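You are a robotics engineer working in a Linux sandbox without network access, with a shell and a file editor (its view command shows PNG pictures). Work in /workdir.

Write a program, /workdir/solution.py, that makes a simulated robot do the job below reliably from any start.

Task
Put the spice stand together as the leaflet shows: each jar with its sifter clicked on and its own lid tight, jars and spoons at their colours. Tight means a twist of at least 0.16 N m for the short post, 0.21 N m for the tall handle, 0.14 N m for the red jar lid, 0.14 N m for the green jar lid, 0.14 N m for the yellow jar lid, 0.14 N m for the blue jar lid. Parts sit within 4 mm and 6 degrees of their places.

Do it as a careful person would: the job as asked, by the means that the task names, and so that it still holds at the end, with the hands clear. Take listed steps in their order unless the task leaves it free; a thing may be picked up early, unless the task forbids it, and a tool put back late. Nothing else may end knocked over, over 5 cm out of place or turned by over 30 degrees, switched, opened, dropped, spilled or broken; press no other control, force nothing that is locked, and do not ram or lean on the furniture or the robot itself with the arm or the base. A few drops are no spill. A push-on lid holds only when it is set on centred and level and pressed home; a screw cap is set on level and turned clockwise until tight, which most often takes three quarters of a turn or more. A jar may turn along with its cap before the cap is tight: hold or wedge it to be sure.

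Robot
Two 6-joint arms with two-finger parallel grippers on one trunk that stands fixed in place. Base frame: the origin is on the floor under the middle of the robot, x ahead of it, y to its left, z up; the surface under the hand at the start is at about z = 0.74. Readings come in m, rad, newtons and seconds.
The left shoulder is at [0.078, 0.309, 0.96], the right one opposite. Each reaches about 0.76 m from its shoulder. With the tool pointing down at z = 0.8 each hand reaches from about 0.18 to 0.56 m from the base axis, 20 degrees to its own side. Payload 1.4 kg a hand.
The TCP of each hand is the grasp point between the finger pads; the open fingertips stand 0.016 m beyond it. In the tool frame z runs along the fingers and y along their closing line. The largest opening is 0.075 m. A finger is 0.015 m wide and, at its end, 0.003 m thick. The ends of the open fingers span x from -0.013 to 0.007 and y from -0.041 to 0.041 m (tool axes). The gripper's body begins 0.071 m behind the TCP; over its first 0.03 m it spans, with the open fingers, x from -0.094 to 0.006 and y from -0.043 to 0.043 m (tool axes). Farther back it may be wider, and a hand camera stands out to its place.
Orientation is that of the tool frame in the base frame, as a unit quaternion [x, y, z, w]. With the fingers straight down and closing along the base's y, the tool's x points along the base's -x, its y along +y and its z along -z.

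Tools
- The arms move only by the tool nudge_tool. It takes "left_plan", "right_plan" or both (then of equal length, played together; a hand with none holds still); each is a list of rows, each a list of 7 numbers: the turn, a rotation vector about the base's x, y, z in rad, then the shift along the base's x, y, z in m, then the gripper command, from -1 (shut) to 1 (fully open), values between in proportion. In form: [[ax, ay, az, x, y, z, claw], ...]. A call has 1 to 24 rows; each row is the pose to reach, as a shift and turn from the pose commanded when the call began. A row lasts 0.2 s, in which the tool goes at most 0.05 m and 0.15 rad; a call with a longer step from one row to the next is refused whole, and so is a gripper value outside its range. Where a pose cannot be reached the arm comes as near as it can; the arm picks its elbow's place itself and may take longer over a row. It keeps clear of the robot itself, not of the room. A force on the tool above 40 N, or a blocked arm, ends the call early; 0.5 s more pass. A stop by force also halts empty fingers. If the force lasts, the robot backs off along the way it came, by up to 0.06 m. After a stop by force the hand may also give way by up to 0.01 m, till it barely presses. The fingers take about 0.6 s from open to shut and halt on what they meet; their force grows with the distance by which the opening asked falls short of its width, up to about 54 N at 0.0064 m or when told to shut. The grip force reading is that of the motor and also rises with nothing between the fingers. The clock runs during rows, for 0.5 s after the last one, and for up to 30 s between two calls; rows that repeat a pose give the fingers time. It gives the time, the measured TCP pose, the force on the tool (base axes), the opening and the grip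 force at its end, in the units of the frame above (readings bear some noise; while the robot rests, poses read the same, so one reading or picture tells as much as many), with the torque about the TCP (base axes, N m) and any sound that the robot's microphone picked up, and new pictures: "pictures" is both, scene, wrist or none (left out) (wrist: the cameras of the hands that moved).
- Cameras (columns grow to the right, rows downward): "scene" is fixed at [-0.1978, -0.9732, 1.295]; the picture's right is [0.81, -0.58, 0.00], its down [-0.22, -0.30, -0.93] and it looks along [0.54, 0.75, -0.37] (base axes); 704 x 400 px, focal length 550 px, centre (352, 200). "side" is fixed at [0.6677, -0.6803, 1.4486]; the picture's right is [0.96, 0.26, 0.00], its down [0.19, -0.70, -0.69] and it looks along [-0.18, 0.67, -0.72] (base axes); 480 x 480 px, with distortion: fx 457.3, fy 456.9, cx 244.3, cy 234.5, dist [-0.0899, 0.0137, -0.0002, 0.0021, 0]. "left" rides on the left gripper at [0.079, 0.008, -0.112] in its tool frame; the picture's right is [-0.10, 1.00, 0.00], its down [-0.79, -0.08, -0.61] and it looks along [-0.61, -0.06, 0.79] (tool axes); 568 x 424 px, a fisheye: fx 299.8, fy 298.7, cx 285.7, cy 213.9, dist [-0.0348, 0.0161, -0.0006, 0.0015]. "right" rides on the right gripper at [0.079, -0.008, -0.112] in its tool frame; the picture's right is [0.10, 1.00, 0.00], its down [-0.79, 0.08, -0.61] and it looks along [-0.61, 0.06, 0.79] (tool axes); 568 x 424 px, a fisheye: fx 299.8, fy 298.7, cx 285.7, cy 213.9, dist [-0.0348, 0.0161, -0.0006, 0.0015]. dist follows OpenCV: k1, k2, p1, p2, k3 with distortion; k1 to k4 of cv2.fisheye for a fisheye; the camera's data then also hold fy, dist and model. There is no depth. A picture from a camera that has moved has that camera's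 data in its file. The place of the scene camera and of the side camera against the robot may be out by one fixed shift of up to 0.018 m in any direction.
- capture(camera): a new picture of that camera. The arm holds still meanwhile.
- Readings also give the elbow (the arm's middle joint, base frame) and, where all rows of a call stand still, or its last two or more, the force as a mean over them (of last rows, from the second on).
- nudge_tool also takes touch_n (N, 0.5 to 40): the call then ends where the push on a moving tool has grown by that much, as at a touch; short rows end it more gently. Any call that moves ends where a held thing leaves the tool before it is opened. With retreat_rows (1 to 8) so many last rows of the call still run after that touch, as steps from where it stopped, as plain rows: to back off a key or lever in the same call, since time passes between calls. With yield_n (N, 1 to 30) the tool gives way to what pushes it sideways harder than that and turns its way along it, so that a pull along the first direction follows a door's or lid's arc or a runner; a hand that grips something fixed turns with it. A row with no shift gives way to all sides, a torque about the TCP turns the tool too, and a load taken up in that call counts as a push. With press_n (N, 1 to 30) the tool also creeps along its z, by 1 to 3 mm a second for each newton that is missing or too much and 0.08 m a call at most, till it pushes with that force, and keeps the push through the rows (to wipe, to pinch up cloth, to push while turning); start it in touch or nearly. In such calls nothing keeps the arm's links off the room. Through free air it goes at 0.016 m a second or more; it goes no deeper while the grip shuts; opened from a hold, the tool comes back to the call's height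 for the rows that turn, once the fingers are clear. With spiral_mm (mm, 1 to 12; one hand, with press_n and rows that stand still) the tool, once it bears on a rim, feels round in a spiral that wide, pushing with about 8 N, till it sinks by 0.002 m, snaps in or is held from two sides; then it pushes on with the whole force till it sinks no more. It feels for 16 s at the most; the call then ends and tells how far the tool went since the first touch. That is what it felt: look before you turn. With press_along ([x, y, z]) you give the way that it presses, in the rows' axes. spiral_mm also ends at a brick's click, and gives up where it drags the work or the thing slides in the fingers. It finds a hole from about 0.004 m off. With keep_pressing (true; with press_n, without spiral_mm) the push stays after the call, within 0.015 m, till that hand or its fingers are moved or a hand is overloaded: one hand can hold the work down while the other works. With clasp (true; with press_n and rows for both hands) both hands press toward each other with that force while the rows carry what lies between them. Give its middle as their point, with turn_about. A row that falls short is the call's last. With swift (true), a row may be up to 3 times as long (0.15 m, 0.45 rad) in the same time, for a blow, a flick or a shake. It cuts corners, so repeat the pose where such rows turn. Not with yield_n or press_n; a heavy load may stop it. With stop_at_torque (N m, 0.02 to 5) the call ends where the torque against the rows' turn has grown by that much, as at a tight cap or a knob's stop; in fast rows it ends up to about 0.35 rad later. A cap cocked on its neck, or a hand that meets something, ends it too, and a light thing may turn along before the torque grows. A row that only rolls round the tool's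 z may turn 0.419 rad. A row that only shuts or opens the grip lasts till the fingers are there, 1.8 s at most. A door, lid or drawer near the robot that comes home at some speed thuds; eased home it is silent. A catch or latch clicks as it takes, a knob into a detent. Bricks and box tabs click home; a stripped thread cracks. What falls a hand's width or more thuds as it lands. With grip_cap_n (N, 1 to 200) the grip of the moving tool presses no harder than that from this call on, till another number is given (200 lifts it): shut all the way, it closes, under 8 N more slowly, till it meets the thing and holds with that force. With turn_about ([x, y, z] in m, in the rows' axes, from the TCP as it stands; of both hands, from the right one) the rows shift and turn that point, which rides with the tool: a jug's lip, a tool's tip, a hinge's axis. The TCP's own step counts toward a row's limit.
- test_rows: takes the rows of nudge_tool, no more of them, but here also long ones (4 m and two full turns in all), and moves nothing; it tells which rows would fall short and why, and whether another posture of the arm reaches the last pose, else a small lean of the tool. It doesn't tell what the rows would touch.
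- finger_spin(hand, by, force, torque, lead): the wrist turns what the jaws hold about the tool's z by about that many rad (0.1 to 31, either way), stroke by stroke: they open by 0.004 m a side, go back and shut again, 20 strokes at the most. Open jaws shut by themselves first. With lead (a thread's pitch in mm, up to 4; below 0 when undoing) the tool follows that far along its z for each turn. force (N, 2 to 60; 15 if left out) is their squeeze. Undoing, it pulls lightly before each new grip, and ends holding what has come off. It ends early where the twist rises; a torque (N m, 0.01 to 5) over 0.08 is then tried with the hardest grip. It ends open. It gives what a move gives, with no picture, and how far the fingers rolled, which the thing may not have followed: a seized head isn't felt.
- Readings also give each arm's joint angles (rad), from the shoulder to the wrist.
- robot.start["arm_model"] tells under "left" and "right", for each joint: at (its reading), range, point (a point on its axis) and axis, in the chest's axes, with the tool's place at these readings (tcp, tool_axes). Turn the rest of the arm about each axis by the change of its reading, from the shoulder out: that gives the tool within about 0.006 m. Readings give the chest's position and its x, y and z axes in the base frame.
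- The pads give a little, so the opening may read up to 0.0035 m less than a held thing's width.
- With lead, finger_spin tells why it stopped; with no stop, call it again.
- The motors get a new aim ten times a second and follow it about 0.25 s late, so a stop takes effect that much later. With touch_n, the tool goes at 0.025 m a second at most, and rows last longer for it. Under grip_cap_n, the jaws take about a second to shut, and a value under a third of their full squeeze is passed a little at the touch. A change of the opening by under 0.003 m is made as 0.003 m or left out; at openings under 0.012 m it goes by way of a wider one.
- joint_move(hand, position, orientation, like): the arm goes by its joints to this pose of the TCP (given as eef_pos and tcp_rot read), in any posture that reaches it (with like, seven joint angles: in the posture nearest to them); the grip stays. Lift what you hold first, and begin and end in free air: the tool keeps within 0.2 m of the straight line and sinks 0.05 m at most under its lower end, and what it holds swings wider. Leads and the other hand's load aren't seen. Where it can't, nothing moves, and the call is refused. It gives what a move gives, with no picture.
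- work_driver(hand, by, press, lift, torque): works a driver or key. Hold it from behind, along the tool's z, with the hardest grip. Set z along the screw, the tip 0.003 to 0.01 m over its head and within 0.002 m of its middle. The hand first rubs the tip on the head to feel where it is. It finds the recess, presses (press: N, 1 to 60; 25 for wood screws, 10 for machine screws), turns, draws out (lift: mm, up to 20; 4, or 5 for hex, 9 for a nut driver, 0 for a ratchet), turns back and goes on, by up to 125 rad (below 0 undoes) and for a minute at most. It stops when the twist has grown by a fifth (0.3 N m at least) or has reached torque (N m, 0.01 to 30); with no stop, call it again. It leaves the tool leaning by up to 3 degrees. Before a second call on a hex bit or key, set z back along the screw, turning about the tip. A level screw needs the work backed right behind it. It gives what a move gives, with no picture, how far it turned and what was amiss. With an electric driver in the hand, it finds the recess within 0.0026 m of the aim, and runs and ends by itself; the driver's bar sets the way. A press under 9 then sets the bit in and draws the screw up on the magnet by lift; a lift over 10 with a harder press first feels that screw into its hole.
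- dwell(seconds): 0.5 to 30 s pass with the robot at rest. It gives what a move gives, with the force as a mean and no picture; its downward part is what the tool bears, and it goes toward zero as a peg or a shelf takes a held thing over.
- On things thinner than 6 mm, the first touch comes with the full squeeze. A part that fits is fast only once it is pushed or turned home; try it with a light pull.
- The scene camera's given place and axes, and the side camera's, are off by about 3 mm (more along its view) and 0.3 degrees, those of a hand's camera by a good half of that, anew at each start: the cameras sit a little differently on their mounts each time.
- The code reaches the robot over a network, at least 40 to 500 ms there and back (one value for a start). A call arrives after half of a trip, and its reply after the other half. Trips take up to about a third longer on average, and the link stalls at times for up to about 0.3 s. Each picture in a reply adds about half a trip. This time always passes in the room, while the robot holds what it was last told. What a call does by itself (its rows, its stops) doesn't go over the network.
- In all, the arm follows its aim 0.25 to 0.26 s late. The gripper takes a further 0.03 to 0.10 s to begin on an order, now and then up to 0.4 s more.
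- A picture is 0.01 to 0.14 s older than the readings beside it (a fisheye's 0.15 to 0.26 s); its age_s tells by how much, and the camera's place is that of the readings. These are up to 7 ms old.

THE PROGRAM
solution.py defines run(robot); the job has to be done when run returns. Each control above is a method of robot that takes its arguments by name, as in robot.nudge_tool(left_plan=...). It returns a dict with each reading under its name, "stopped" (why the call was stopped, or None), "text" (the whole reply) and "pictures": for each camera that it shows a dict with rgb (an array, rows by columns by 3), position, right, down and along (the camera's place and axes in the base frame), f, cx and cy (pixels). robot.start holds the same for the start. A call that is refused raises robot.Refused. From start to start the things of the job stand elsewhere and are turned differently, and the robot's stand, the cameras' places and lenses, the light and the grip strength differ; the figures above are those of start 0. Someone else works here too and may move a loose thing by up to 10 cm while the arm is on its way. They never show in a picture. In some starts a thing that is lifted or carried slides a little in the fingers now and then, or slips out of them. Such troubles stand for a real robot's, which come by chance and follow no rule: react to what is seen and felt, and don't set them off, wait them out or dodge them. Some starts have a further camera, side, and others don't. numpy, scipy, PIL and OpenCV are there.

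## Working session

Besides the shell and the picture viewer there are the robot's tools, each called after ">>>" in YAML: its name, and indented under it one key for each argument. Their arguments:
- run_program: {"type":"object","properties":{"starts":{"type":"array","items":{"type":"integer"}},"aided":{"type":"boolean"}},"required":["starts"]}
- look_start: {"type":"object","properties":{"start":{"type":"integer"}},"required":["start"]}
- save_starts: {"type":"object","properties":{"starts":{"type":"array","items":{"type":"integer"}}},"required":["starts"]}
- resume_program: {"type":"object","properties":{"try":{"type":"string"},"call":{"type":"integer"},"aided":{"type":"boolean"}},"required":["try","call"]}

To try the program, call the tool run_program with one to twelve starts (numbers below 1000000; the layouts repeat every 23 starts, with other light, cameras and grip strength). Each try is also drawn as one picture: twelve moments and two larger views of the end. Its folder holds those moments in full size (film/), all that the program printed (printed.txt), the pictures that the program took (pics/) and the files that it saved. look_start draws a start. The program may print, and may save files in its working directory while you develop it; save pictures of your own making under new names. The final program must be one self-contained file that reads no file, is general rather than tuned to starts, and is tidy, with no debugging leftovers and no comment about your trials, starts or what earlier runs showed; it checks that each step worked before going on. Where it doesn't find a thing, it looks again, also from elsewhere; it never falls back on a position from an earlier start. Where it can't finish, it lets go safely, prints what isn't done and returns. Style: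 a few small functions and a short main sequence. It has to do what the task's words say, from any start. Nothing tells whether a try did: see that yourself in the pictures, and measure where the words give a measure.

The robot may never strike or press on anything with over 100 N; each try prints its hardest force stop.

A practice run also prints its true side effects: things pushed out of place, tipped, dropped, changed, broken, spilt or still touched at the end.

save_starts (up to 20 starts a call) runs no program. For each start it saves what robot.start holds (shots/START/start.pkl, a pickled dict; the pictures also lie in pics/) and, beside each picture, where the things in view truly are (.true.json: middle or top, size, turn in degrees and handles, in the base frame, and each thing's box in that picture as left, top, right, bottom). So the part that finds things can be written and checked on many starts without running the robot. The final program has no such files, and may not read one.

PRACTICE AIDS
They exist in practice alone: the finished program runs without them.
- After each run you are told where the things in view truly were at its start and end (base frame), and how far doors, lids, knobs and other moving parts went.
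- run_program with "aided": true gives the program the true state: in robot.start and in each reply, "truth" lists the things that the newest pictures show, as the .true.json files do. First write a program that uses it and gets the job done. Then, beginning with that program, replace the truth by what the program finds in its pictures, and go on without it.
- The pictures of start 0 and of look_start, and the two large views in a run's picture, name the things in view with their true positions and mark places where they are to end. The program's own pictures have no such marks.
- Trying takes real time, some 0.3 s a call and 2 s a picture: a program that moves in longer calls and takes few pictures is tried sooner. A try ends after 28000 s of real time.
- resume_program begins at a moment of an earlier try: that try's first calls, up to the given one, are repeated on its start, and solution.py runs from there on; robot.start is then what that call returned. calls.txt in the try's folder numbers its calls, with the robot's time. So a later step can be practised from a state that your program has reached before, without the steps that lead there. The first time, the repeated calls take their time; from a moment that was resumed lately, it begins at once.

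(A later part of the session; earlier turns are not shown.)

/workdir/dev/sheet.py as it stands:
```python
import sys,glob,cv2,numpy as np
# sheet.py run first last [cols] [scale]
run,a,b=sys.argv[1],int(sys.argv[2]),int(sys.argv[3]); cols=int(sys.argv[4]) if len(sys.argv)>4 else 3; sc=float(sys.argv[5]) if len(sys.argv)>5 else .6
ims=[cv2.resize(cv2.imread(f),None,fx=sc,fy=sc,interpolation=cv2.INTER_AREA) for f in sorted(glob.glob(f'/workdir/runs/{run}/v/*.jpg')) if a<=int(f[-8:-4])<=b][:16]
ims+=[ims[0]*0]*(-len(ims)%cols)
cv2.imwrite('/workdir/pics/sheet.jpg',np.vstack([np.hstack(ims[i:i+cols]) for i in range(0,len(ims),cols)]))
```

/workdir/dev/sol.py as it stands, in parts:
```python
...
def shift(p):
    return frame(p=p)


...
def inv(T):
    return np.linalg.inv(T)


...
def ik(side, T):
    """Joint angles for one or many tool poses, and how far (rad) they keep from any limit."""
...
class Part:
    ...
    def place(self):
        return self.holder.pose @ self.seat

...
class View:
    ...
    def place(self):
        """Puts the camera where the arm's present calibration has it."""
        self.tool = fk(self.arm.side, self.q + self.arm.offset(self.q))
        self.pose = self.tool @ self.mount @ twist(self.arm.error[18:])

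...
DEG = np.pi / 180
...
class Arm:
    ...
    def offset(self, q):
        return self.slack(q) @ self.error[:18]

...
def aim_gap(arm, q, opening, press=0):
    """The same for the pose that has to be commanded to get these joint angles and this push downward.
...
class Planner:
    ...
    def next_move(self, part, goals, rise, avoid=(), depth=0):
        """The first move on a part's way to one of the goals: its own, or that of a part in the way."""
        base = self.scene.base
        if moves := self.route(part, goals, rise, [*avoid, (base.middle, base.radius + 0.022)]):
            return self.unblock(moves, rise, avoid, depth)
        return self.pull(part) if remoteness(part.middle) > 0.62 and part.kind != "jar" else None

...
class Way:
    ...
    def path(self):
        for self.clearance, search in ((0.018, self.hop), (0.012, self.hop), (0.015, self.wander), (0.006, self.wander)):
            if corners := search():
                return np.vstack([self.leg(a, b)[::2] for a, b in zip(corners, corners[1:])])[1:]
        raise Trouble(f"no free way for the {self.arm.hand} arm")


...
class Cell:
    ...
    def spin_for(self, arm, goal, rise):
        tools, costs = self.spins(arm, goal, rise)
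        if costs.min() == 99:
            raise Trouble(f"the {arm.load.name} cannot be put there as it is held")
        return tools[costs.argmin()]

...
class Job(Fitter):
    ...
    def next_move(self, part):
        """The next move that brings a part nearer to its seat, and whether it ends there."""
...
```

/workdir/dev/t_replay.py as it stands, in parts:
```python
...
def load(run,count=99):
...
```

```bash
cd /workdir && cat dev/hook.py dev/wrapper.py dev/t_dry.py dev/dry_all.sh dev/pk.py; cat /tmp/sf.py
```

```text
"""development only: logging, overlays, checkpoints"""
import os,pickle,time,sys
import sol
from sol import *
cv2.setNumThreads(1)
np.set_printoptions(precision=1,suppress=True,linewidth=200)
class Counted:
    def __init__(s,robot,n=0): s._r=robot; s.Refused=robot.Refused; s.start=robot.start; s.n=n; s.last=robot.start; s.truth=robot.start.get('truth'); s.t=robot.start['time_s']
    def __getattr__(s,name):
        if name.startswith('_'): raise AttributeError(name)
        def call(**kw):
            if time.time()-T0>LIMIT: log('GAVE UP for time'); raise TimeoutError
            t0=time.time(); r=getattr(s._r,name)(**kw); CLOCK['pic' if r.get('pictures') else 'move']+=time.time()-t0; s.n+=1; s.last=r; s.t=r.get('time_s',s.t)
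            if r.get('truth') and r.get('pictures'): s.truth=r['truth']
            extra=[l for l in r['text'].split('\n') if l and not l.startswith(('left_','right_','chest','time_s','left j','right j')) and 'picture' not in l and 'stops so far' not in l and 'camera' not in l]
            if extra or r['stopped']: log('  robot:',r['stopped'] or '',*[l[:200] for l in extra if l not in str(r['stopped'])])
            return r
        return call
LIMIT=3*3600; ROBOT=None; CLOCK={'pic':0,'move':0}; T0=time.time()
import resource
def clock(): return 'real %.0f cpu %.0f pics %.0f moves %.0f MB %.0f'%(time.time()-T0,time.process_time(),CLOCK['pic'],CLOCK['move'],resource.getrusage(0).ru_maxrss/1024)
def log(*a): print(f'[{ROBOT.n} {ROBOT.t:.0f}s]',*a,flush=True)
def overlay(sc,v,sup,zoom=1.5):
    im=cv2.resize(v.rgb[...,::-1],None,fx=zoom,fy=zoom,interpolation=cv2.INTER_CUBIC)
    for p in sup:
        o=Outline(v,p,p.pose,sc.rods(but=p))
        if not len(o): continue
        off,f=o.edges()
        for u,g in zip(o.pixels,f&(abs(off)<1.3)): cv2.circle(im,tuple(((u+.5)*zoom*8-4).astype(int).tolist()),7,(255,255,0) if g else (255,0,255),-1,shift=3)
        cv2.putText(im,'%.2f'%sup[p],tuple((o.pixels.mean(0)*zoom).astype(int).tolist()),0,.4,(0,0,0),1)
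    return im
_absorb=Scene.absorb
def absorb(self,view,first=None):
    before=first.pose if first is not None and first.found else None
    sup=_absorb(self,view,first); os.makedirs('v',exist_ok=True)
    if first is not None or VERBOSE:
        im=overlay(self,view,sup); cv2.putText(im,f'{ROBOT.n} {first.name if first else ""}',(5,20),0,.7,(0,0,255),2)
        cv2.imwrite(f'v/{ROBOT.n:04d}.jpg',im,[1,85])
        if first is not None: log('  look',first.name,'%.2f'%sup.get(first,-1),'moved',(first.pose-before)[:3,3]*1e3,'%.1fdeg'%np.degrees(np.arccos(min(1,first.pose[:3,2]@before[:3,2]))),'low:',*[f'{p.name} {s:.2f}' for p,s in sup.items() if s<.5 and p is not first])
    return sup
VERBOSE=False
Scene.absorb=absorb
def checkpoint(cell,tag):
    rb=cell.robot; cell.robot=None
    keep=[(a.robot,a.reply) for a in cell.arms]
    for a in cell.arms: a.robot=a.reply=None
    pickle.dump((cell,ROBOT.n),open(f'ck_{tag}.pkl','wb'))
    for a,(r,p) in zip(cell.arms,keep): a.robot,a.reply=r,p
    cell.robot=rb
def begin(robot,ck=None):
    global ROBOT
    if ck:
        cell,n=pickle.load(open(f'/workdir/runs/{ck}.pkl','rb')); ROBOT=Counted(robot,n)
        for a in cell.arms: a.robot=ROBOT; a.read(robot.start)
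        cell.__class__=Job; cell.robot=ROBOT; cell.suspects=set(); cell.fresh=set()
        for p in cell.scene.all: p.shape=Shape(p.kind,p.colour)
        return cell
    ROBOT=Counted(robot); return Job(ROBOT)
def truth(name):
    return [t for t in (ROBOT.truth or []) if name in t['name']]
def describe(m):
    g=grips(m.part.kind,m.part.colour); T=m.part.pose@m.tool; ac=lambda c:np.degrees(np.arccos(min(1,c)))
    return '%s %s %s t%.0f p%.0f i%.0f -> %s %s'%(m.arm.hand[0],m.part.name,'PULL' if m.grip is None else 'h%.0f'%(g.points[m.grip][2]*1e3),ac(-m.tool[2,2])*np.sign(m.tool[2,0]),ac(-T[2,2]),np.degrees(np.arcsin(abs(T[2,1]))),'up' if m.goal[2,2]>.7 else 'lying',m.goal[:2,3].round(2).tolist())
def exerted(arm,at,moved=0):
    """force and torque about the point at, from the joints' deflection"""
    w=np.linalg.solve(screws(arm.side,arm.q).T,STIFFNESS*(arm.aim-arm.q-arm.bias-DRAG*moved))
    return w[3:],w[:3]-np.cross(at,w[3:])
def rel(arm,seat):
    D=inv(seat)@arm.load.pose; return 'at %s tilt %.1f'%(D[:3,3]*1e3,np.degrees(np.arccos(min(1,D[2,2]))))
_settle=Arm.settle
def settle(self,pose,point=np.zeros(3),*a,**kw):
    n=ROBOT.n; _settle(self,pose,point,*a,**kw); log('  settle',ROBOT.n-n,(apply(self.pose,point)-apply(pose,point))*1e3,'bias',self.bias*1e3,'spare %.2f'%ik(self.side,pose)[1])
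Arm.settle=settle
def rims(sc,v,p):
    """median miss (mm, outward) of each rim and flank of a part"""
    o=Outline(v,p,p.pose,sc.rods(but=p),400); off,f=o.edges(5.); J=np.einsum('mi,mij->mj',o.normal,o.slope)[:,3:]; mm=off/norm(J)*1e3
    flank=abs(o.rows[:,5])>.5; key=np.c_[norm(o.rows[:,:2])*1e3,np.where(flank,-1,o.rows[:,2]*1e3),np.where(flank,np.sign(o.normal[:,0]),np.where(abs(J[:,2])>.4*norm(J),np.sign(J[:,2]),0))].round()
    return ' | '.join('r%d z%d %+d: %.1f (%d/%d)'%(*k,np.median(mm[m&f]) if (m&f).any() else 9,(m&f).sum(),m.sum()) for k in np.unique(key,axis=0) for m in [(key==k).all(1)] if m.sum()>2)
def orbit(c,arm,p,views):
    for yaw,pitch,roll,d in views:
        h=np.arctan2(*(p.middle-shoulder(arm.side))[1::-1])+yaw; T=tool_pose(p.middle,h,pitch,roll)@shift(-d*Z)
        if ik(arm.side,T)[1]<.05: log('no',yaw,pitch,roll); continue
        c.travel(arm,T); v=arm.picture(); c.scene.absorb(v,p); print('   ',rims(c.scene,v,p))
_push=Arm.push
def push(self,poses,force,*a,**kw):
    why=_push(self,poses,force,*a,**kw); T=poses[-1]; pt=self.load.local[:3,3] if self.load else np.zeros(3)
    if self.load: log('  push at',(inv(self.load.place)@self.load.pose)[:3,3]*1e3,'F',self.reply[self.hand+'_force'])
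    else: log('  push',np.atleast_2d(force)[-1].round(0),'off',(apply(self.pose,pt)-apply(T,pt))*1e3,'rot',np.degrees(rotvec(self.pose@inv(T))),'F',self.reply[self.hand+'_force'],'Mz %.2f'%self.reply[self.hand+'_moment'][2],'axis %.2f'%self.moment(apply(self.pose,a[0] if a else pt)))
    return why
Arm.push=push
def brief(*names):
    return ' '.join('%s %s z%s yaw %s tilt %s;'%(t['name'],t['centre'][:2],t['foot_top_z'],t['yaw'],t['tilt']) for n in names for t in truth(n))
_find=Scene.find
def find(self,part,views,area):
    e,pose=_find(self,part,views,area); m=apply(pose,part.height/2*Z)
    if part.kind in('post','handle') or part.parent or e<.35: log('  find',part.name,'%.2f'%e,m[:2].round(3).tolist(),'axis %.0f'%np.degrees(np.arctan2(pose[1,2],pose[0,2])) if pose[2,2]<.7 else 'up',len(views))
    return e,pose
Scene.find=find

_next=Job.next_move
def next_move(self,part):
    m,last=_next(self,part); last and log('MOVE',describe(m)); return m,last
Job.next_move=next_move
_stroke=Planner.stroke
def stroke(self,part,*a):
    s=_stroke(self,part,*a)
    if part.seated: log('STROKE',part.name,s.arm.hand,'span %.0f tilt %.0f cost %.1f'%(np.degrees(s.span),np.degrees(np.arccos(min(1,-s.tool[2,2]))),s.cost))
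    return s
Planner.stroke=stroke
_mount=Job.mount
def mount(self,part):
    log('MOUNT',part.name,clock())
    if CHECK: checkpoint(self,'%04d'%ROBOT.n)
    try: _mount(self,part)
    except (Trouble,self.robot.Refused) as e: raise
    log('DONE',part.name)
Job.mount=mount
CHECK=True
sol.print=lambda *a: log('TROUBLE',*a)
_jaws=Arm.jaws
def jaws(self,opening,force=None):
    _jaws(self,opening,force)
    if opening==0: log('  grip %.1f F %.0f'%(self.gap*1e3,self.reply[self.hand+'_grasp_force']))
Arm.jaws=jaws
_search=Cell.search
def search(self):
    log('SEARCH'); _search(self); log('  lost:',[p.name for p in self.scene.all if not p.found])
Cell.search=search
_sits=Fitter.sits
def sits(self,arm,part,height):
    ok=_sits(self,arm,part,height)
    m=inv(part.seat)@part.local; log('CONFIRM',part.name,m[:3,3]*1e3,'tilt %.1f'%np.degrees(np.arccos(min(1,m[2,2]))),'' if ok else 'BAD'); return ok
Fitter.sits=sits
_carry=Cell.carry_out
def carry_out(self,m): log('CARRY',describe(m)); _carry(self,m)
Cell.carry_out=carry_out
_wander=Way.wander
def wander(self):
    t=time.time(); c=_wander(self); log('  wander',c and len(c),'%.1fs'%(time.time()-t)); return c
Way.wander=wander
def whole(robot,ck=None,steps=7,extra=None):
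    """the job, from a checkpoint on; ends at the first part that is given up"""
    job=begin(robot,ck)
    if not ck: job.attempt(job.survey); log('SURVEY',[p.name for p in job.scene.all if not p.found],clock()); checkpoint(job,'%04ds'%ROBOT.n)
    if extra: job.attempt(extra,job)
    if steps and not job.scene.post.seated: job.attempt(job.berth)
    for k,step in enumerate(job.scene.steps[:steps]):
        job.attempt(job.make_room,sum(job.scene.steps[k+1:],[]))
        waiting=[part for part in step if job.ready(part) and not part.done]
        while waiting:
            waiting.sort(key=job.ease); part=waiting.pop(0)
            job.attempt(job.mount,part)
            if not part.done: log('GAVE UP',part.name)
    job.attempt(job.park); log('END',clock())
START=int(os.getcwd().split('start')[-1]) if 'start' in os.getcwd() else -1

import builtins,io
_out=[]
def quiet(fn):
    """keeps the log in log.txt, so that the tool's reply stays short"""
    def run(robot):
        f=open('log.txt','w'); old=sys.stdout; sys.stdout=f
        try: fn(robot)
        except TimeoutError: pass
        finally: sys.stdout=old; f.close(); print(*[l[:110] for l in open('log.txt') if 'TROUBLE' in l or 'GAVE' in l or 'END' in l][-12:],sep='')
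    return run
import sys; sys.path.insert(0,'/workdir/dev')
from hook import *
run=quiet(whole)
"""the whole job on a kinematic stand-in, without pictures. Arguments: layouts (truth scenes) or checkpoints"""
import sys,time,pickle; sys.path[:0]=['/workdir/dev','/workdir']
import sol
from t_plan import *
OUT=[]; rnd=np.random.default_rng(0)
sol.DRAG=np.zeros(6); sol.BACKLASH=np.full(6,1e-9); sol.print=lambda *a: OUT.append('!!'+str(a[0]).replace('the ',''))
def send(self,aims,openings=None,pictures='none',**o):
    aims=np.clip(aims,*LIMITS.T); self.q=self.aim=aims[-1]
    if openings: self.opening=openings[-1]
    if own_gap(self.side,*arm_balls(self.side,aims,self.opening)).min()<-.003: OUT.append('BODY')
Arm.send=send; Arm.reset=lambda s:None
_push=Arm.push
def push(self,poses,forces,*a,**k):
    _push(self,poses,forces,*a,**k); self.q=self.aim=np.clip(ik(self.side,poses[-1])[0]-self.offset(self.q),*LIMITS.T); self.snapped|=bool(np.min(forces)<-26); self.n=getattr(self,'n',0)+1
Arm.push=push; Arm.force=np.zeros(3); Arm.moment=lambda s,a:.5*(s.n>4)
def jaws(self,o,f=None): self.opening=o; self.gap=o or getattr(self,'w',0)
Arm.jaws=jaws
_reach=Cell.reach_for
def reach(self,arm,part,tool,width): arm.w=width; arm.n=0; _reach(self,arm,part,tool,width)
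Cell.reach_for=reach
def look(self,arm,part): self.fresh.add(part); return 1.
Cell.look=look
def search(self): self.stale=False; self.tour()
Cell.search=search; Arm.picture=lambda s:None
_pick=Cell.pick
def pick(self,m):
    _pick(self,m); a=m.arm; a.load.local=twist(rnd.normal(size=6)*[.005,.025,.005,.0007,0,.0007])@a.load.local
Cell.pick=pick
Fitter.probe=lambda s,arm,over,sp: arm.glide(over(FITS[arm.load.kind].rest*Z)) or True
def sits(s,arm,part,h):
    if h==3*MM: part.local=part.seat.copy()
    return True
Fitter.sits=sits
def desc(m,last=False): return '%s:%s PULL p%.0f'%(m.arm.hand[0],m.part.name,np.degrees(np.arccos(-(m.part.pose@m.tool)[2,2]))) if m.grip is None else describe(m,last)+('%s'%m.goal[:2,3].round(2) if m.part.kind=='base' else '')
_carry=Cell.carry_out
def carry(self,m): OUT.append(desc(m)); _carry(self,m)
Cell.carry_out=carry
_next=Job.next_move
def nxt(self,part):
    m,last=_next(self,part)
    if last and V and (m.part.pose@m.tool)[2,2]>-.75: OUT.append(desc(m,True))
    return m,last
Job.next_move=nxt
_stroke=Planner.stroke
def stroke(self,part,*a):
    s=_stroke(self,part,*a)
    if part.seated and not a: OUT.append('(%s%.0f/%.0f)'%(s.arm.hand[0],s.span/DEG,np.arccos(min(1,-s.tool[2,2]))/DEG))
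    return s
Planner.stroke=stroke
V=False
def dry(s):
    global rnd; OUT.clear(); t0=time.time()
    if s.isdigit():
        rnd=np.random.default_rng(int(s)); job=truth_job(int(s)%23,(1,int(s)//23%2))
        for a in job.arms: a.error[:6]=rnd.normal(size=6)*ARM_SPREAD[:6]
    else:
        job=pickle.load(open(f'/workdir/runs/{s}.pkl','rb'))[0]; job.fresh=set()
    job.robot=type('R',(),{'Refused':ZeroDivisionError}); job.stale=False
    for a in job.arms: a.bias*=0
    if not job.scene.post.seated: job.attempt(job.berth)
    for k,step in enumerate(job.scene.steps):
        OUT.append("|"); job.attempt(job.make_room,sum(job.scene.steps[k+1:],[])); OUT.append("|")
        w=[p for p in step if job.ready(p) and not p.done]
        while w: w.sort(key=job.ease); job.attempt(job.mount,w.pop(0))
    job.attempt(job.park)
    out=[o for k,o in enumerate(OUT) if k==0 or o!=OUT[k-1]]
    print(s,*out,'MISSING' if (m:=[p.name for st in job.scene.steps for p in st if not p.done]) else '',*m,'%.0fs'%(time.time()-t0),flush=True)
if __name__=='__main__':
    for s in sys.argv[1:]: dry(s)
#!/bin/bash
# dry runs of the given layouts on two processes
cd /workdir; export OMP_NUM_THREADS=1 OPENBLAS_NUM_THREADS=1
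echo ${@:-$(seq 0 22)} | tr ' ' '\n' | xargs -P2 -n1 python3 dev/t_way.py 2>&1 | sort -n > /tmp/dry.txt
"""compact log: pk.py run a b ; pecks are merged into one line"""
import sys,re
run,a,b=sys.argv[1],int(sys.argv[2]),int(sys.argv[3]); pk=[]; full=len(sys.argv)>4
def flush():
    if pk: print('  pecks',' '.join(pk)); pk.clear()
for l in open(f'/workdir/runs/{run}/log.txt'):
    m=re.match(r'\[(\d+) (\d+)s\]\s*(.*)',l)
    if not m or not a<=int(m[1])<=b: continue
    t=re.sub(r'\s+',' ',m[3]).replace('[ ','[').replace(' ]',']')
    if t.startswith('push at'):
        v=[float(x) for x in re.search(r'\[(.*?)\]',t)[1].split()]; pk.append('%.1f,%.1f,%.1f'%tuple(v) if full else '%.1f'%v[2]); continue
    if t.startswith('settle'): continue
    flush(); print(m[1],t.replace(' low:','').replace('moved ','')[:150] if t.endswith('low:') else t.replace('moved ','')[:150])
flush()
import sys,pickle,glob; sys.path[:0]=['/workdir/dev','/workdir']
from sol import *
np.set_printoptions(precision=3,suppress=True,linewidth=200)
for ck in sys.argv[1:]:
  job=pickle.load(open(f'/workdir/runs/{ck}.pkl','rb'))[0]; P=job.planner; sc=job.scene; P.whim=0
  for part in [p for p in sc.sifters if not p.done]:
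    g=grips(part.kind,part.colour)
    lab=np.array(['%+.0f/%.1f'%(np.degrees(np.arccos(-t[0,2,2]))*np.sign(t[0,2,0]),norm(t[0,:3,3]-p)*1e3) for t,p in zip(g.tools,g.points)])
    show=lambda c:' '.join('lr'[k]+':'+','.join('%s(%d)'%(l,n) for l,n in zip(lab,np.isfinite(c[k]).sum(1)) if n) for k in (0,1))
    print(ck,part.holder.name,part.middle,'local',part.local[:3,3],part.pose[:3,2],'table',sc.table.pose[:3,3],sc.table.pose[:3,2],'seat',part.place[:3,3])
    print('  pick',show(P.holds(part,part.pose))); print('  seat',show(P.holds(part,part.place@shift(.0015*Z),.02)))
    sp=P.spots(part,[(sc.base.middle,.104)],12); print('  spots',[(s[:2,3].round(2).tolist(),int(np.isfinite(P.holds(part,s)[0]).sum()),int(np.isfinite(P.holds(part,s)[1]).sum())) for s in sp])
```

```bash
cd /workdir && cat src/b_parts.py; sed -n 60,141p src/a_geometry.py
```

```text
# ---------------------------------------------------------------- the parts

COLOURS = ("green", "yellow", "blue", "red")
SHADES = COLOURS + ("white", "wood", "lit", "steel")
BASE_TOP, POST_TOP, PLATE_TOP, SOCKET_TOP, JAR_TOP = 16 * MM, 40 * MM, 8 * MM, 22 * MM, 91 * MM
SIFTER_FOOT, LID_FOOT = 85 * MM, 75 * MM
HOLE_RADIUS = 24.5 * MM
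HOLES = dict(zip(COLOURS, polar(50 * MM, circle(4) + np.pi / 4)))
SOCKETS = dict(zip(COLOURS, polar(67 * MM, circle(4))))
SPOONS = {"green": (105, 14.5), "yellow": (100, 12), "blue": (96, 9.5), "red": (112, 18)}


def profiles(kind, colour):
    """A part as turned solids: where each stands, and its corners as (radius, height, shade of the next face)."""
    here = np.eye(4)
    if kind == "base":
        return [(here, [(0, 0, None), (81.8, 0, None), (81.8, 16, "white"), (0, 16, None)]),
                (here, [(3.9, 16, "steel"), (3.9, 28, "steel"), (0, 28, None)])]
    if kind == "stand":
        return [(here, [(0, 0, None), (91, 0, "white"), (91, 122, "white"), (20, 122, None), (20, 165, None)])]
    if kind == "post":
        return [(here, [(0, 0, "steel"), (4.2, 0, "wood"), (13.4, 0, "wood"), (13.4, 40, "wood"), (0, 40, None)]),
                (here, [(3.9, 40, "steel"), (3.9, 60, "steel"), (0, 60, None)])]
    if kind == "handle":
        corners = [(4.2, 0), (11, 0), (11, 14), (7.5, 27), (7.3, 65), (15, 77), (15, 91), (11, 97), (0, 97)]
        return [(here, [(0, 0, "steel")] + [(r, z, "wood") for r, z in corners])]
    if kind == "plate":
        solids = [(here, [(0, 0, None), (81.7, 0, "white"), (81.7, 8, "white"), (0, 8, None)])]
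        for c in COLOURS:
            solids += [(shift(HOLES[c]), [(31, 8, None), (30, 8, c), (25.3, 8, None), (24.5, 8, None)]),
                       (shift(SOCKETS[c]), [(11, 8, None), (9.7, 8, c), (9.7, 22, c), (0, 22, None)])]
        return solids
    if kind == "jar":
        spice = "lit" if colour == "blue" else colour
        return [(here, [(23, 0, "glass"), (23, 70, "glass"), (18, 78, "glass"), (18, 91, None)]),
                (here, [(23, 19, colour), (23, 25.2, "lit"), (23, 49.9, colour), (23, 60.1, None), (23, 61, None)]),
                (here, [(21.3, 61, spice), (21.3, 68.7, spice), (13.7, 76, spice), (13.7, 80.8, spice), (0, 80.8, None)])]
    if kind == "spoon":
        length, r = SPOONS[colour]
        bowl = [(r * np.sin(a), -r * np.cos(a), colour) for a in np.linspace(0, np.pi / 2, 4)] + [(0, 0, None)]
        return [(here, [(0, 0, colour), (5.25, 0, colour), (5.25, 68, colour), (4, 77, None)]),
                (shift([4.5 * MM, 0, (length - r) * MM]) @ about(Y, np.pi / 2), bowl)]
    r, h, shade = (18.5, 8.7, "white") if kind == "sifter" else (22.9, 20.6, colour)
    return [(here, [(0, 0, shade), (r, 0, shade), (r, h, shade), (0, h, None)])]


class Shape:
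    """The edges that a part can show, and the cylinders that it fills."""

    def __init__(self, kind, colour):
        rims, flanks, rods = [], [], []
        for T, corners in profiles(kind, colour):
            rz = np.array([c[:2] for c in corners], float) * MM
            run = unit(np.diff(rz, axis=0))
            normal = run[:, ::-1] * [1, -1]
            for k, (_, _, shade) in enumerate(corners[:-1]):
                (r0, z0), (r1, z1) = rz[k], rz[k + 1]
                if z1 > z0:
                    rods.append([*apply(T, z0 * Z), *T[:3, 2], z1 - z0, max(r0, r1), min(r0, r1) * (shade != "glass")])
                if shade not in SHADES:
                    continue
                count = int(np.ceil((z1 - z0) / (4 * MM)))
                for r, z in rz[k] + np.outer(np.arange(count) + 0.5, rz[k + 1] - rz[k]) / max(count, 1):
                    flanks += [[*apply(T, z * Z), *T[:3, 2], r, *normal[k], s, SHADES.index(shade)] for s in (1, -1)]
                for end, other in ((k, k - 1), (k + 1, k + 1)):
                    if rz[end, 0] == 0 or not 0 <= other < len(run):
                        continue
                    inward = run[k] * (k - other)
                    painted = shade not in ("lit", corners[other][2])
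                    if painted or inward @ normal[other] < 0:
                        out = polar(1, circle(max(12, int(rz[end, 0] / (0.7 * MM))))) @ T[:3, :3].T
                        P, own, next_to, into = (out * a + T[:3, 2] * b for a, b in
                                                 (rz[end], normal[k], normal[other], inward))
                        rims.append(np.c_[P + T[:3, 3], np.cross(out, T[:3, 2]), into,
                                          np.full(len(out), SHADES.index(shade)), own, next_to,
                                          np.full(len(out), painted)])
        self.rims, self.flanks, self.rods = np.vstack(rims), np.array(flanks), np.array(rods)
        self.skin = np.vstack([apply(T, polar(r * MM, circle(max(6, int(r / 3)))) + z * MM * Z)
                               for T, corners in profiles(kind, colour) for r, z, _ in corners if r])

    def outline(self, eye):
        """Rows of point, tangent, inward direction and shade for the edges that face this eye."""
        sight = unit(eye - self.rims[:, :3])
        own, other = (sight * self.rims[:, 10:13]).sum(1), (sight * self.rims[:, 13:16]).sum(1)
        rims = self.rims[(own > 0.12) & ((other < 0) | (self.rims[:, 16] > 0)), :10]
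        centre, axis = self.flanks[:, :3], self.flanks[:, 3:6]
        r, nr, nz, sign, shade = self.flanks[:, 6:].T[..., None]
        height = ((eye - centre) * axis).sum(1)[:, None]
        toward = eye - centre - height * axis
        cos = (r - nz / nr * height) / np.maximum(norm(toward), 1e-6)[:, None]
        out = unit(toward) * cos + np.cross(axis, unit(toward)) * sign * np.sqrt(np.maximum(1 - cos ** 2, 0))
        flanks = np.c_[centre + r * out, nr * axis - nz * out, -nr * out - nz * axis, shade]
        return np.vstack([rims, flanks[np.abs(cos[:, 0]) < 0.9]])


class Part:
    """One thing of the job. Its frame has z along its axis and the origin at its foot."""

    def __init__(self, kind, colour=None):
        self.kind, self.colour = kind, colour
        self.name = f"{colour} {kind}" if colour else kind
        self.shape = Shape(kind, colour)
        rods = self.shape.rods
        ends = np.vstack([rods[:, :3], rods[:, :3] + rods[:, 3:6] * rods[:, 6:7]])
        self.height = SPOONS[colour][0] * MM if kind == "spoon" else ends[:, 2].max()
        self.radius = rods[:, 7].max()
        self.reach = norm(self.shape.skin - self.height / 2 * Z).max()
        self.round, self.long = kind not in ("plate", "spoon"), kind in ("post", "handle", "spoon")
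        self.parent, self.local, self.slot = None, np.eye(4), None
        self.holder, self.seat = None, None
        self.lost, self.seated, self.done = True, False, False

    @property
    def found(self):
        return not self.lost and getattr(self.parent, "found", True)

    @property
    def loose(self):
        return not self.seated and self.kind not in ("base", "plate", "stand")

    @property
    def pose(self):
        return self.parent.pose @ self.local

    @property
    def middle(self):
        return apply(self.pose, self.height / 2 * Z)

    @property
    def lying(self):
        return self.pose[2, 2] < 0.7

    @property
    def place(self):
        return self.holder.pose @ self.seat

    def spins(self, pose):
        """Whether it is all the same how the part is turned about its axis when it is put there."""
        return self.round or (self.kind == "spoon" and pose[2, 2] > 0.7)

    def rest(self, lying):
        """Its pose when it rests on a surface with its middle over the origin."""
        if not lying:
            return np.eye(4)
        if self.kind == "spoon":
            length, r = SPOONS[self.colour]
            foot, slope = 5 * MM, (r - 9.5) / (length - r)
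        else:
            foot, slope = {"post": (13.5 * MM, 0), "handle": (11 * MM, 0.052), "jar": (23 * MM, 0)}[self.kind]
        return shift([self.height / 2, 0, foot]) @ about(Y, slope - np.pi / 2)

    def attitudes(self):
        """The rests in which to look for it: the one in which it is laid out and, later, one after a fall."""
        if self.kind == "plate":
            return [shift(12 * MM * Z)] + [self.rest(False)] * bool(self.parent)
        topples = self.parent and self.kind in ("post", "handle", "jar")
        return [self.rest(self.long)] + ([self.rest(not self.long)] if topples else [])

    def rods(self, pose=None):
        pose = self.pose if pose is None else pose
        rods = self.shape.rods
        return np.c_[apply(pose, rods[:, :3]), rods[:, 3:6] @ pose[:3, :3].T, rods[:, 6:]]

    def distance(self, points):
        """How far the points keep from this part."""
        local = apply(inv(self.pose), points)
        nearest = np.full(points.shape[:-1], np.inf)
        for k, rod in enumerate(self.shape.rods):
            along = (local - rod[:3]) @ rod[3:6]
            side = np.sqrt(np.maximum(((local - rod[:3]) ** 2).sum(-1) - along ** 2, 0)) - rod[7]
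            if self.kind == "plate" and k == 0:
                side = np.maximum(side, HOLE_RADIUS - norm(np.abs(local[..., :2]) - HOLES["green"][:2]))
            end = np.abs(along - rod[6] / 2) - rod[6] / 2
            outside = np.hypot(np.maximum(side, 0), np.maximum(end, 0))
            nearest = np.minimum(nearest, outside + np.minimum(np.maximum(side, end), 0))
        return nearest


# ---------------------------------------------------------------- the hand

def finger_balls():
    """One finger as balls (x, y, z, radius), its pad lying in the plane y = 0."""
    levels, width, thick = (-62, -52, -45, -35, -20, 0, 16), (102, 102, 78, 57, 39, 20, 6), (26, 26, 20, 16, 10, 6, 3)
    balls = []
    for z in (14.5, 11, 6.5, 1, -6, -14, -23, -33, -44, -58):
        r, far = np.interp(z, levels, thick) / 2, np.interp(z, levels, width)
        balls += [(x, r, z, r) for x in np.linspace(6 - r, r - far, 3 if z > 5 else 4 if z > -10 else 5)]
    return np.array(balls) * MM


FINGER, EYE = finger_balls(), np.array([79, 0, -112]) * MM
BODY = np.array([(x, y, -78, 15) for x in (-6, -31, -57, -82) for y in (-31, 0, 31)]
                + [(-44, 0, z, 35) for z in (-108, -140)]) * MM


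def hand_balls(side, gap):
    """Fingers, body and, last, the camera on its stick, as balls in the tool frame, for one or many openings."""
    camera = [(x, 8 * side, -122, 7) for x in (0, 14, 28, 42, 56, 70)] + [(87, 9 * side, -122, 19)]
    balls = np.vstack([FINGER, FINGER * [1, -1, 1, 1], BODY, np.array(camera) * MM])
    travel = np.repeat([0.5, -0.5, 0], [len(FINGER), len(FINGER), len(BODY) + len(camera)])
    return balls + np.multiply.outer(gap, np.outer(travel, [0, 1, 0, 0]))


def arm_balls(side, q, gap):
    """Centres and radii of hand, wrist and forearm, with a margin that grows away from the TCP."""
    chain, hand = links(side, q), hand_balls(side, gap)
    elbow, wrist, knuckle = (chain[k][..., :3, 3] for k in (2, 3, 4))
    limb = np.stack([knuckle, wrist, 0.75 * wrist + 0.25 * elbow, (wrist + elbow) / 2], -2)
    shut = hand_balls(side, 0)
    radii = np.r_[shut[:, 3] + 0.03 * np.maximum(norm(shut[:, :3]) - 0.02, 0), np.full(4, 0.04)]
    return np.concatenate([apply(chain[6], hand[..., :3]), limb], -2), radii
def polar(radius, angle):
    return np.stack([radius * np.cos(angle), radius * np.sin(angle), 0 * radius * angle], -1)


def circle(n):
    return np.arange(n) * 2 * np.pi / n


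def adjoint(T):
    """Maps a small turn and shift in the frame T to the same motion in the base frame."""
    R = T[:3, :3]
    return np.block([[R, np.zeros((3, 3))], [np.cross(T[:3, 3], R.T).T, R]])


def tool_pose(p, yaw=0.0, pitch=0.0, roll=0.0):
    """The tool at p, leaning by pitch from straight down toward the heading yaw."""
    return shift(p) @ about(Z, yaw) @ about(Y, np.pi - pitch) @ about(Z, roll)


# ---------------------------------------------------------------- kinematics

LIMITS = np.array([[-2.58, 3.01], [-1.53, 2.05], [0.035, 3.05], [-1.535, 1.535], [0.035, 3.10], [-2.06, 2.06]])


def shoulder(side):
    return np.array([0.06, 0.3 * side, 0.96])


def links(side, q):
    """The frames of the six joints and of the tool, for one or many sets of joint angles."""
    steps = [shift(shoulder(side)) @ about(Z, -side * q[..., 0]),
             shift(0.02 * X) @ about(Y, q[..., 1]),
             shift(0.264 * Z) @ about(Y, q[..., 2] - np.pi / 2),
             shift([0.245, 0, 0.06]) @ about(Y, q[..., 3] - np.pi / 2),
             shift(-0.074 * Z) @ about(X, side * (q[..., 4] - np.pi / 2)),
             about(Z, side * q[..., 5]),
             about(Y, np.pi) @ shift([0.044, 0, 0.1663])]
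    for k in range(1, 7):
        steps[k] = steps[k - 1] @ steps[k]
    return steps


def fk(side, q):
    return links(side, q)[-1]


def screws(side, q):
    """The motion (turn, then shift of the base origin) that each joint gives the tool."""
    chain = links(side, q)
    axes = np.stack([T[..., :3, :3] @ axis for T, axis in zip(chain, (-side * Z, Y, Y, Y, side * X, side * Z))], -1)
    return np.concatenate([axes, np.cross(np.stack([T[..., :3, 3] for T in chain[:6]], -1), axes, axis=-2)], -2)


def jacobian(side, q, point):
    S = screws(side, q)
    return S[..., 3:, :] + np.cross(S[..., :3, :], point[..., None], axis=-2)


def margin(q):
    """How far (rad) the joints keep from their limits."""
    return np.minimum(q - LIMITS[:, 0], LIMITS[:, 1] - q).min(-1)


def ik(side, T):
    """Joint angles for one or many tool poses, and how far (rad) they keep from any limit."""
    x, z = T[..., :3, 0], T[..., :3, 2]
    hub = T[..., :3, 3] - 0.044 * x - 0.1663 * z - shoulder(side)
    heading = np.arctan2(hub[..., 1], hub[..., 0])
    out, across = polar(1, heading), polar(1, heading + np.pi / 2)
    pitch = np.arctan2((z * out).sum(-1), -z[..., 2])
    swing = np.arcsin(np.clip((z * across).sum(-1), -1, 1))
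    unrolled = -np.cos(pitch)[..., None] * out - np.sin(pitch)[..., None] * Z
    roll = np.arctan2((np.cross(unrolled, x) * z).sum(-1), (unrolled * x).sum(-1))
    r = norm(hub[..., :2]) - 0.02 - 0.074 * np.sin(pitch)
    h = hub[..., 2] + 0.074 * np.cos(pitch)
    upper, fore, crook = 0.264, np.hypot(0.245, 0.06), np.arctan2(0.06, 0.245)
    stretch = (r * r + h * h - upper ** 2 - fore ** 2) / (2 * upper * fore)
    bend = np.arccos(np.clip(stretch, -1, 1))
    lift = np.arctan2(r, h) - np.arctan2(fore * np.sin(bend), upper + fore * np.cos(bend))
    q = np.stack([-side * heading, lift, bend + crook, np.pi - pitch - lift - bend - crook,
                  np.pi / 2 + side * swing, -side * roll], -1)
    return q, np.minimum(margin(q), np.where(stretch < 1, 0.4 * bend, 1 - stretch))
```

```bash
cd /workdir && for k in 27 34; do echo == $k; grep -n "TROUBLE\|GAVE" runs/040_start$k/log.txt | head -14 | cut -c1-150; done; echo; grep "TROUBLE\|GAVE" runs/040_start25/log.txt | cut -c1-150
```

```text
== 27
41:[115 264s] TROUBLE something has been moved
374:[683 1495s] TROUBLE something has been moved
378:[686 1499s] TROUBLE no free way for the left arm
382:[688 1506s] TROUBLE no free way for the left arm
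386:[690 1514s] TROUBLE no free way for the left arm
390:[692 1521s] TROUBLE no free way for the left arm
394:[694 1528s] TROUBLE no free way for the left arm
398:[696 1536s] TROUBLE no free way for the left arm
399:[696 1536s] GAVE UP yellow jar
403:[698 1543s] TROUBLE no free way for the left arm
407:[700 1550s] TROUBLE no free way for the left arm
411:[702 1558s] TROUBLE no free way for the left arm
415:[704 1566s] TROUBLE no free way for the left arm
419:[706 1573s] TROUBLE no free way for the left arm
== 34
75:[210 493s] TROUBLE the left arm was stopped
459:[780 1681s] TROUBLE the right arm was stopped
955:[1596 3337s] TROUBLE the left hand does not get where it should
972:[1639 3412s] TROUBLE the left hand does not get where it should
988:[1677 3482s] TROUBLE the left hand does not get where it should
1005:[1717 3554s] TROUBLE the left hand does not get where it should
1022:[1757 3626s] TROUBLE the left hand does not get where it should
1039:[1797 3699s] TROUBLE the left hand does not get where it should
1056:[1840 3775s] TROUBLE the left hand does not get where it should
1057:[1840 3775s] GAVE UP yellow spoon
1308:[2144 4489s] TROUBLE the green spoon does not enter its seat
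1309:[2148 4494s] TROUBLE the green spoon cannot be put there as it is held
1310:[2150 4496s] TROUBLE the green spoon cannot be put there as it is held
1311:[2152 4498s] TROUBLE the green spoon cannot be put there as it is held

[629 1180s] TROUBLE the left arm was stopped
[731 1365s] TROUBLE the fingers missed the yellow jar
[1778 3258s] TROUBLE the right arm was stopped
[1925 3516s] TROUBLE the green spoon meets something
[1999 3661s] TROUBLE the green spoon or its place is not in sight
[2035 3733s] TROUBLE no hand can bring the green spoon to its place
[2037 3736s] TROUBLE no hand can bring the green spoon to its place
[2039 3738s] TROUBLE no hand can bring the green spoon to its place
[2041 3740s] TROUBLE no hand can bring the green spoon to its place
[2043 3741s] TROUBLE no hand can bring the green spoon to its place
[2043 3741s] GAVE UP green spoon
```

```bash
cd /workdir && python3 dev/pk.py 040_start27 640 692; echo; python3 dev/pk.py 040_start34 195 215;  python3 dev/pk.py 040_start34 765 790; echo; python3 dev/pk.py 040_start34 1555 1645; grep "^\[159[0-9] " runs/040_start34/log.txt | cut -c1-200
```

```text
641 look red jar 0.73 [-0. 0. 0.] 0.0deg
644 grip 45.1 F 27
646 look red jar 0.75 [-0.6 0.1 -0.1] 0.6deg
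649 look red jar 0.69 [-1.2 1. -0.4] 0.7deg
651 look red jar 0.64 [-1. 0.5 -0.4] 0.1deg
653 look red jar 0.78 [0.9 -1.2 0.] 0.1deg
  pecks 39.5 31.7 18.1 2.2 0.1 0.1
662 look red jar 0.65 [0.3 -0.1 -0.2] 0.2deg
666 look red jar 0.69 [0.2 -0.5 0.1] 0.5deg
666 CONFIRM red jar [0.4 0.4 0.] tilt 0.5 
666 DONE red jar
666 MOUNT yellow jar real 1540 cpu 114 pics 247 moves 1083 MB 269
666 MOVE l yellow jar h64 t-66 p66 i0 -> up [0.48, 0.05]
670 look yellow jar 0.76 [-0. -0. -0.1] 0.0deg
672 look yellow jar 0.83 [-0.1 -0. -0.1] 0.0deg low: green lid 0.41
674 look yellow jar 0.89 [-0. -0. -0.] 0.0deg low: green lid 0.12
678 grip 45.4 F 26
680 look yellow jar 0.85 [-1.2 -0.5 -0.9] 0.9deg low: red lid 0.00
683 look yellow jar 0.86 [-1.1 -0.7 0.3] 0.2deg
683 TROUBLE something has been moved
686 SEARCH
686 wander None 2.5s
686 wander None 2.5s
686 TROUBLE no free way for the left arm
688 SEARCH
688 wander None 3.9s
688 wander None 2.7s
688 TROUBLE no free way for the left arm
690 SEARCH
690 wander None 2.5s
690 wander None 2.8s
690 TROUBLE no free way for the left arm
692 SEARCH
692 wander None 2.7s
692 wander None 2.6s
692 TROUBLE no free way for the left arm

196 look post 0.87 [2.6 -1.4 -0.1] 0.2deg
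196 MOVE l post h30 t-65 p25 i0 -> up [0.44, 0.06]
198 look post 0.87 [-0. -0.1 0.] 0.1deg
200 look post 0.79 [0. -0.1 -0.] 0.0deg
202 look post 0.79 [-0. -0.1 0.] 0.0deg
208 grip 25.7 F 39
209 robot: stopped in row 5 (left hand): the held thing left the tool; the commanded pose is now the measured one
210 TROUBLE the left arm was stopped
213 SEARCH
767 look green jar 0.68 [0.4 0.4 -1.3] 0.7deg
767 CONFIRM green jar [0.2 0.4 -1.2] tilt 0.7 
767 DONE green jar
767 MOUNT red jar real 1761 cpu 105 pics 262 moves 1304 MB 269
767 MOVE r red jar h64 t-35 p34 i0 -> up [0.45, 0.02]
770 look red jar 0.80 [-0. -0. -0.] 0.0deg
772 look red jar 0.79 [-0. -0. -0.] 0.0deg
774 look red jar 0.77 [-0. -0. -0.] 0.0deg
776 grip 45.0 F 28
778 look red jar 0.73 [-0.7 0.5 -0.2] 0.3deg
779 robot: stopped in row 5 (right hand): the held thing left the tool; the commanded pose is now the measured one
780 TROUBLE the right arm was stopped
783 SEARCH

1558 grip 44.3 F 58
1559 push [-0. -0. -25.] off [-3.3 1.3 -5.9] rot [0.8 1.1 0.1] F [-0.5, -0.6, 28.8] Mz 0.10 axis 0.10
1560 push [-0. -0. -25.] off [-4.2 4.5 -6.7] rot [2.2 0.8 2.3] F [0.0, -2.2, 28.6] Mz 0.33 axis 0.33
1561 push [-0. -0. -25.] off [-2.1 3.8 -4.2] rot [2. 0.4 1.4] F [-3.2, 0.0, 22.6] Mz 0.25 axis 0.25
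1562 push [-0. -0. -25.] off [-3.7 4.5 -5.7] rot [2. 0.6 1.6] F [0.0, -2.6, 25.1] Mz 0.23 axis 0.23
1567 look green lid 0.86 [-0.8 3. -0.6] 0.0deg
1567 CONFIRM green lid [0.1 -0.4 -0.5] tilt 0.9 
1567 DONE green lid
1567 MOUNT yellow spoon real 4009 cpu 159 pics 549 moves 3210 MB 269
1567 MOVE l yellow spoon h58 t62 p40 i30 -> up [0.47, 0.13]
1569 look yellow spoon 0.58 [-0.1 -0. -0.] 0.1deg
1571 look yellow spoon 0.75 [-1.7 0.5 0.2] 1.8deg
1573 look yellow spoon 0.70 [0. 0.1 -0.1] 0.1deg low: post 0.12
1579 look yellow spoon 0.66 [0. -0.1 -0.2] 0.1deg
1581 grip 9.6 F 33
1583 look yellow spoon 0.52 [1. 0. -1.1] 1.5deg
1586 look yellow spoon 0.33 [1. -0.1 -0.5] 0.2deg
1588 look yellow spoon 0.39 [-0.9 -1.8 0.3] 0.6deg
1590 look yellow spoon 0.33 [0.1 -0.4 0.8] 0.1deg
1596 TROUBLE the left hand does not get where it should
1602 look yellow spoon 0.41 [0.3 0.9 0.9] 0.7deg
1604 look yellow spoon 0.38 [-0.5 0.2 0.] 0.2deg
  pecks -7.2
1610 look yellow spoon 0.68 [0.3 0.9 0.1] 1.0deg
1610 MOUNT yellow spoon real 4105 cpu 163 pics 569 moves 3284 MB 269
1610 MOVE l yellow spoon h58 t55 p36 i15 -> up [0.47, 0.13]
1612 look yellow spoon 0.66 [1.5 -1.9 0.1] 0.8deg
1614 look yellow spoon 0.63 [-0. 0.1 0.] 0.2deg
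1616 look yellow spoon 0.63 [-0.1 0.2 0.] 0.1deg
1622 look yellow spoon 0.52 [-0.2 0.2 0.] 0.1deg
1624 grip 9.3 F 37
1626 look yellow spoon 0.49 [-1.4 1.3 0.7] 1.7deg
1629 look yellow spoon 0.17 [0.3 -0.6 0.4] 0.1deg
1631 look yellow spoon 0.17 [-0.3 -0.2 0.2] 0.2deg
1633 look yellow spoon 0.39 [0.2 -0.9 2.1] 0.3deg
1639 TROUBLE the left hand does not get where it should
1645 look yellow spoon 0.39 [-0.5 0.5 1.1] 0.9deg
[1590 3328s]   look yellow spoon 0.33 moved [ 0.1 -0.4  0.8] 0.1deg low:
[1596 3337s] TROUBLE the left hand does not get where it should
```

```bash
cd /workdir && ls runs/040_start27/*.pkl runs/040_start34/*.pkl | xargs -n1 basename | tr '\n' ' '; ls runs/040_start27 runs/040_start27/film | head -40; python3 dev/sheet.py 040_start27 670 690 3 0.6; sed -n '1,3p' runs/040_start34/calls.txt; grep -n "^159[0-6]" runs/040_start34/calls.txt | cut -c1-300
```

```text
ck_0056s.pkl ck_0233.pkl ck_0439.pkl ck_0467.pkl ck_0607.pkl ck_0636.pkl ck_0666.pkl ck_0055s.pkl ck_0176.pkl ck_0256.pkl ck_0423.pkl ck_0451.pkl ck_0664.pkl ck_0705.pkl ck_0741.pkl ck_0767.pkl ck_0818.pkl ck_0880.pkl ck_0919.pkl ck_0985.pkl ck_1020.pkl ck_1090.pkl ck_1218.pkl ck_1323.pkl ck_1441.pkl ck_1567.pkl ck_1610.pkl ck_1651.pkl ck_1691.pkl ck_1731.pkl ck_1771.pkl ck_1811.pkl ck_1854.pkl ck_1924.pkl runs/040_start27:
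calls.txt
ck_0056s.pkl
ck_0233.pkl
ck_0439.pkl
ck_0467.pkl
ck_0607.pkl
ck_0636.pkl
ck_0666.pkl
film
film.png
log.txt
pics
printed.txt
solution.py
v

runs/040_start27/film:
00_0s.png
01_51s.png
02_106s.png
03_188s.png
04_297s.png
05_469s.png
06_650s.png
07_893s.png
08_1102s.png
09_1363s.png
10_1595s.png
11_1865s.png
1 0.9 s joint_move
2 2.0 s joint_move
3 4.8 s nudge_tool
1590:1590 3328.4 s nudge_tool
1591:1591 3330.2 s nudge_tool
1592:1592 3331.6 s nudge_tool
1593:1593 3333.0 s nudge_tool
1594:1594 3334.4 s nudge_tool
1595:1595 3335.8 s nudge_tool
1596:1596 3337.2 s nudge_tool
```

View /workdir/pics/sheet.jpg

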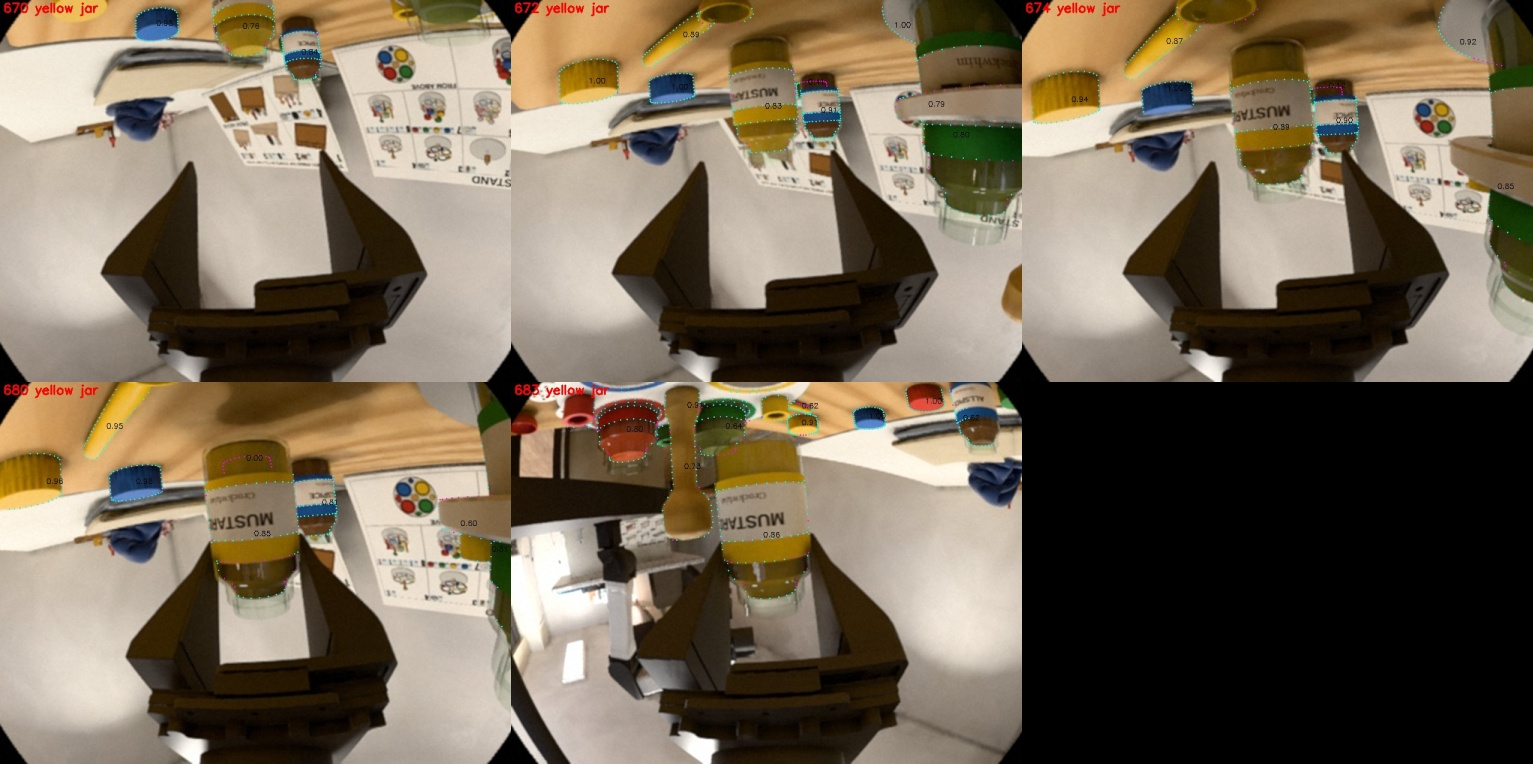

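```bash
cd /workdir && python3 dev/sheet.py 040_start34 1583 1606 3 0.6; cat > /tmp/a.py <<'E'
import sys,pickle; sys.path[:0]=['/workdir/dev','/workdir']
from sol import *
np.set_printoptions(precision=3,suppress=True,linewidth=200)
job=pickle.load(open('/workdir/runs/040_start34/ck_1567.pkl','rb'))[0]; P=job.planner; sc=job.scene; job.fresh=set()
part=sc.spoons[1]; m,last=job.next_move(part); arm=m.arm
arm.width=.0105; arm.load=part; part.parent=arm; part.local=inv(m.tool)
tool=job.spin_for(arm,part.place@shift(.015*Z),.062)
for h in (.077,.066,.04,.015):
    T=part.place@shift(h*Z)@tool; q,s=ik(arm.side,T); print(h,T[:3,3],T[:3,2],q,s,aim_gap(arm,q,.01),arm.offset(q))
print(arm.error[:12]/DEG)
E
python3 /tmp/a.py; sed -n '/^\[1590 /,/^\[1596 /p' runs/040_start34/log.txt | cut -c1-200
```

```text
0.077 [0.467 0.142 0.896] [ 0.043 -0.882 -0.47 ] [-0.023  0.711  1.743  0.64   0.49   1.641] 0.41910967770649266 0.1755333355511344 [ 0.001  0.006  0.005 -0.015 -0.     0.041]
0.066 [0.466 0.142 0.885] [ 0.043 -0.882 -0.47 ] [-0.023  0.736  1.751  0.606  0.49   1.641] 0.4191073954256108 0.1678065905942672 [ 0.001  0.006  0.005 -0.015 -0.     0.041]
0.04 [0.466 0.142 0.859] [ 0.043 -0.882 -0.47 ] [-0.023  0.799  1.762  0.531  0.49   1.641] 0.41910199426776296 0.15353605512363017 [ 0.001  0.006  0.006 -0.015 -0.     0.041]
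0.015 [0.466 0.142 0.834] [ 0.043 -0.882 -0.47 ] [-0.023  0.866  1.764  0.463  0.49   1.641] 0.4190967919805777 0.15923253258500414 [ 0.001  0.006  0.006 -0.015 -0.     0.041]
[ 0.043 -0.193  0.537 -0.891 -0.084  2.34   0.    -1.449  1.146 -3.286 -1.053  0.   ]
[1590 3328s]   look yellow spoon 0.33 moved [ 0.1 -0.4  0.8] 0.1deg low:
[1596 3337s] TROUBLE the left hand does not get where it should
```

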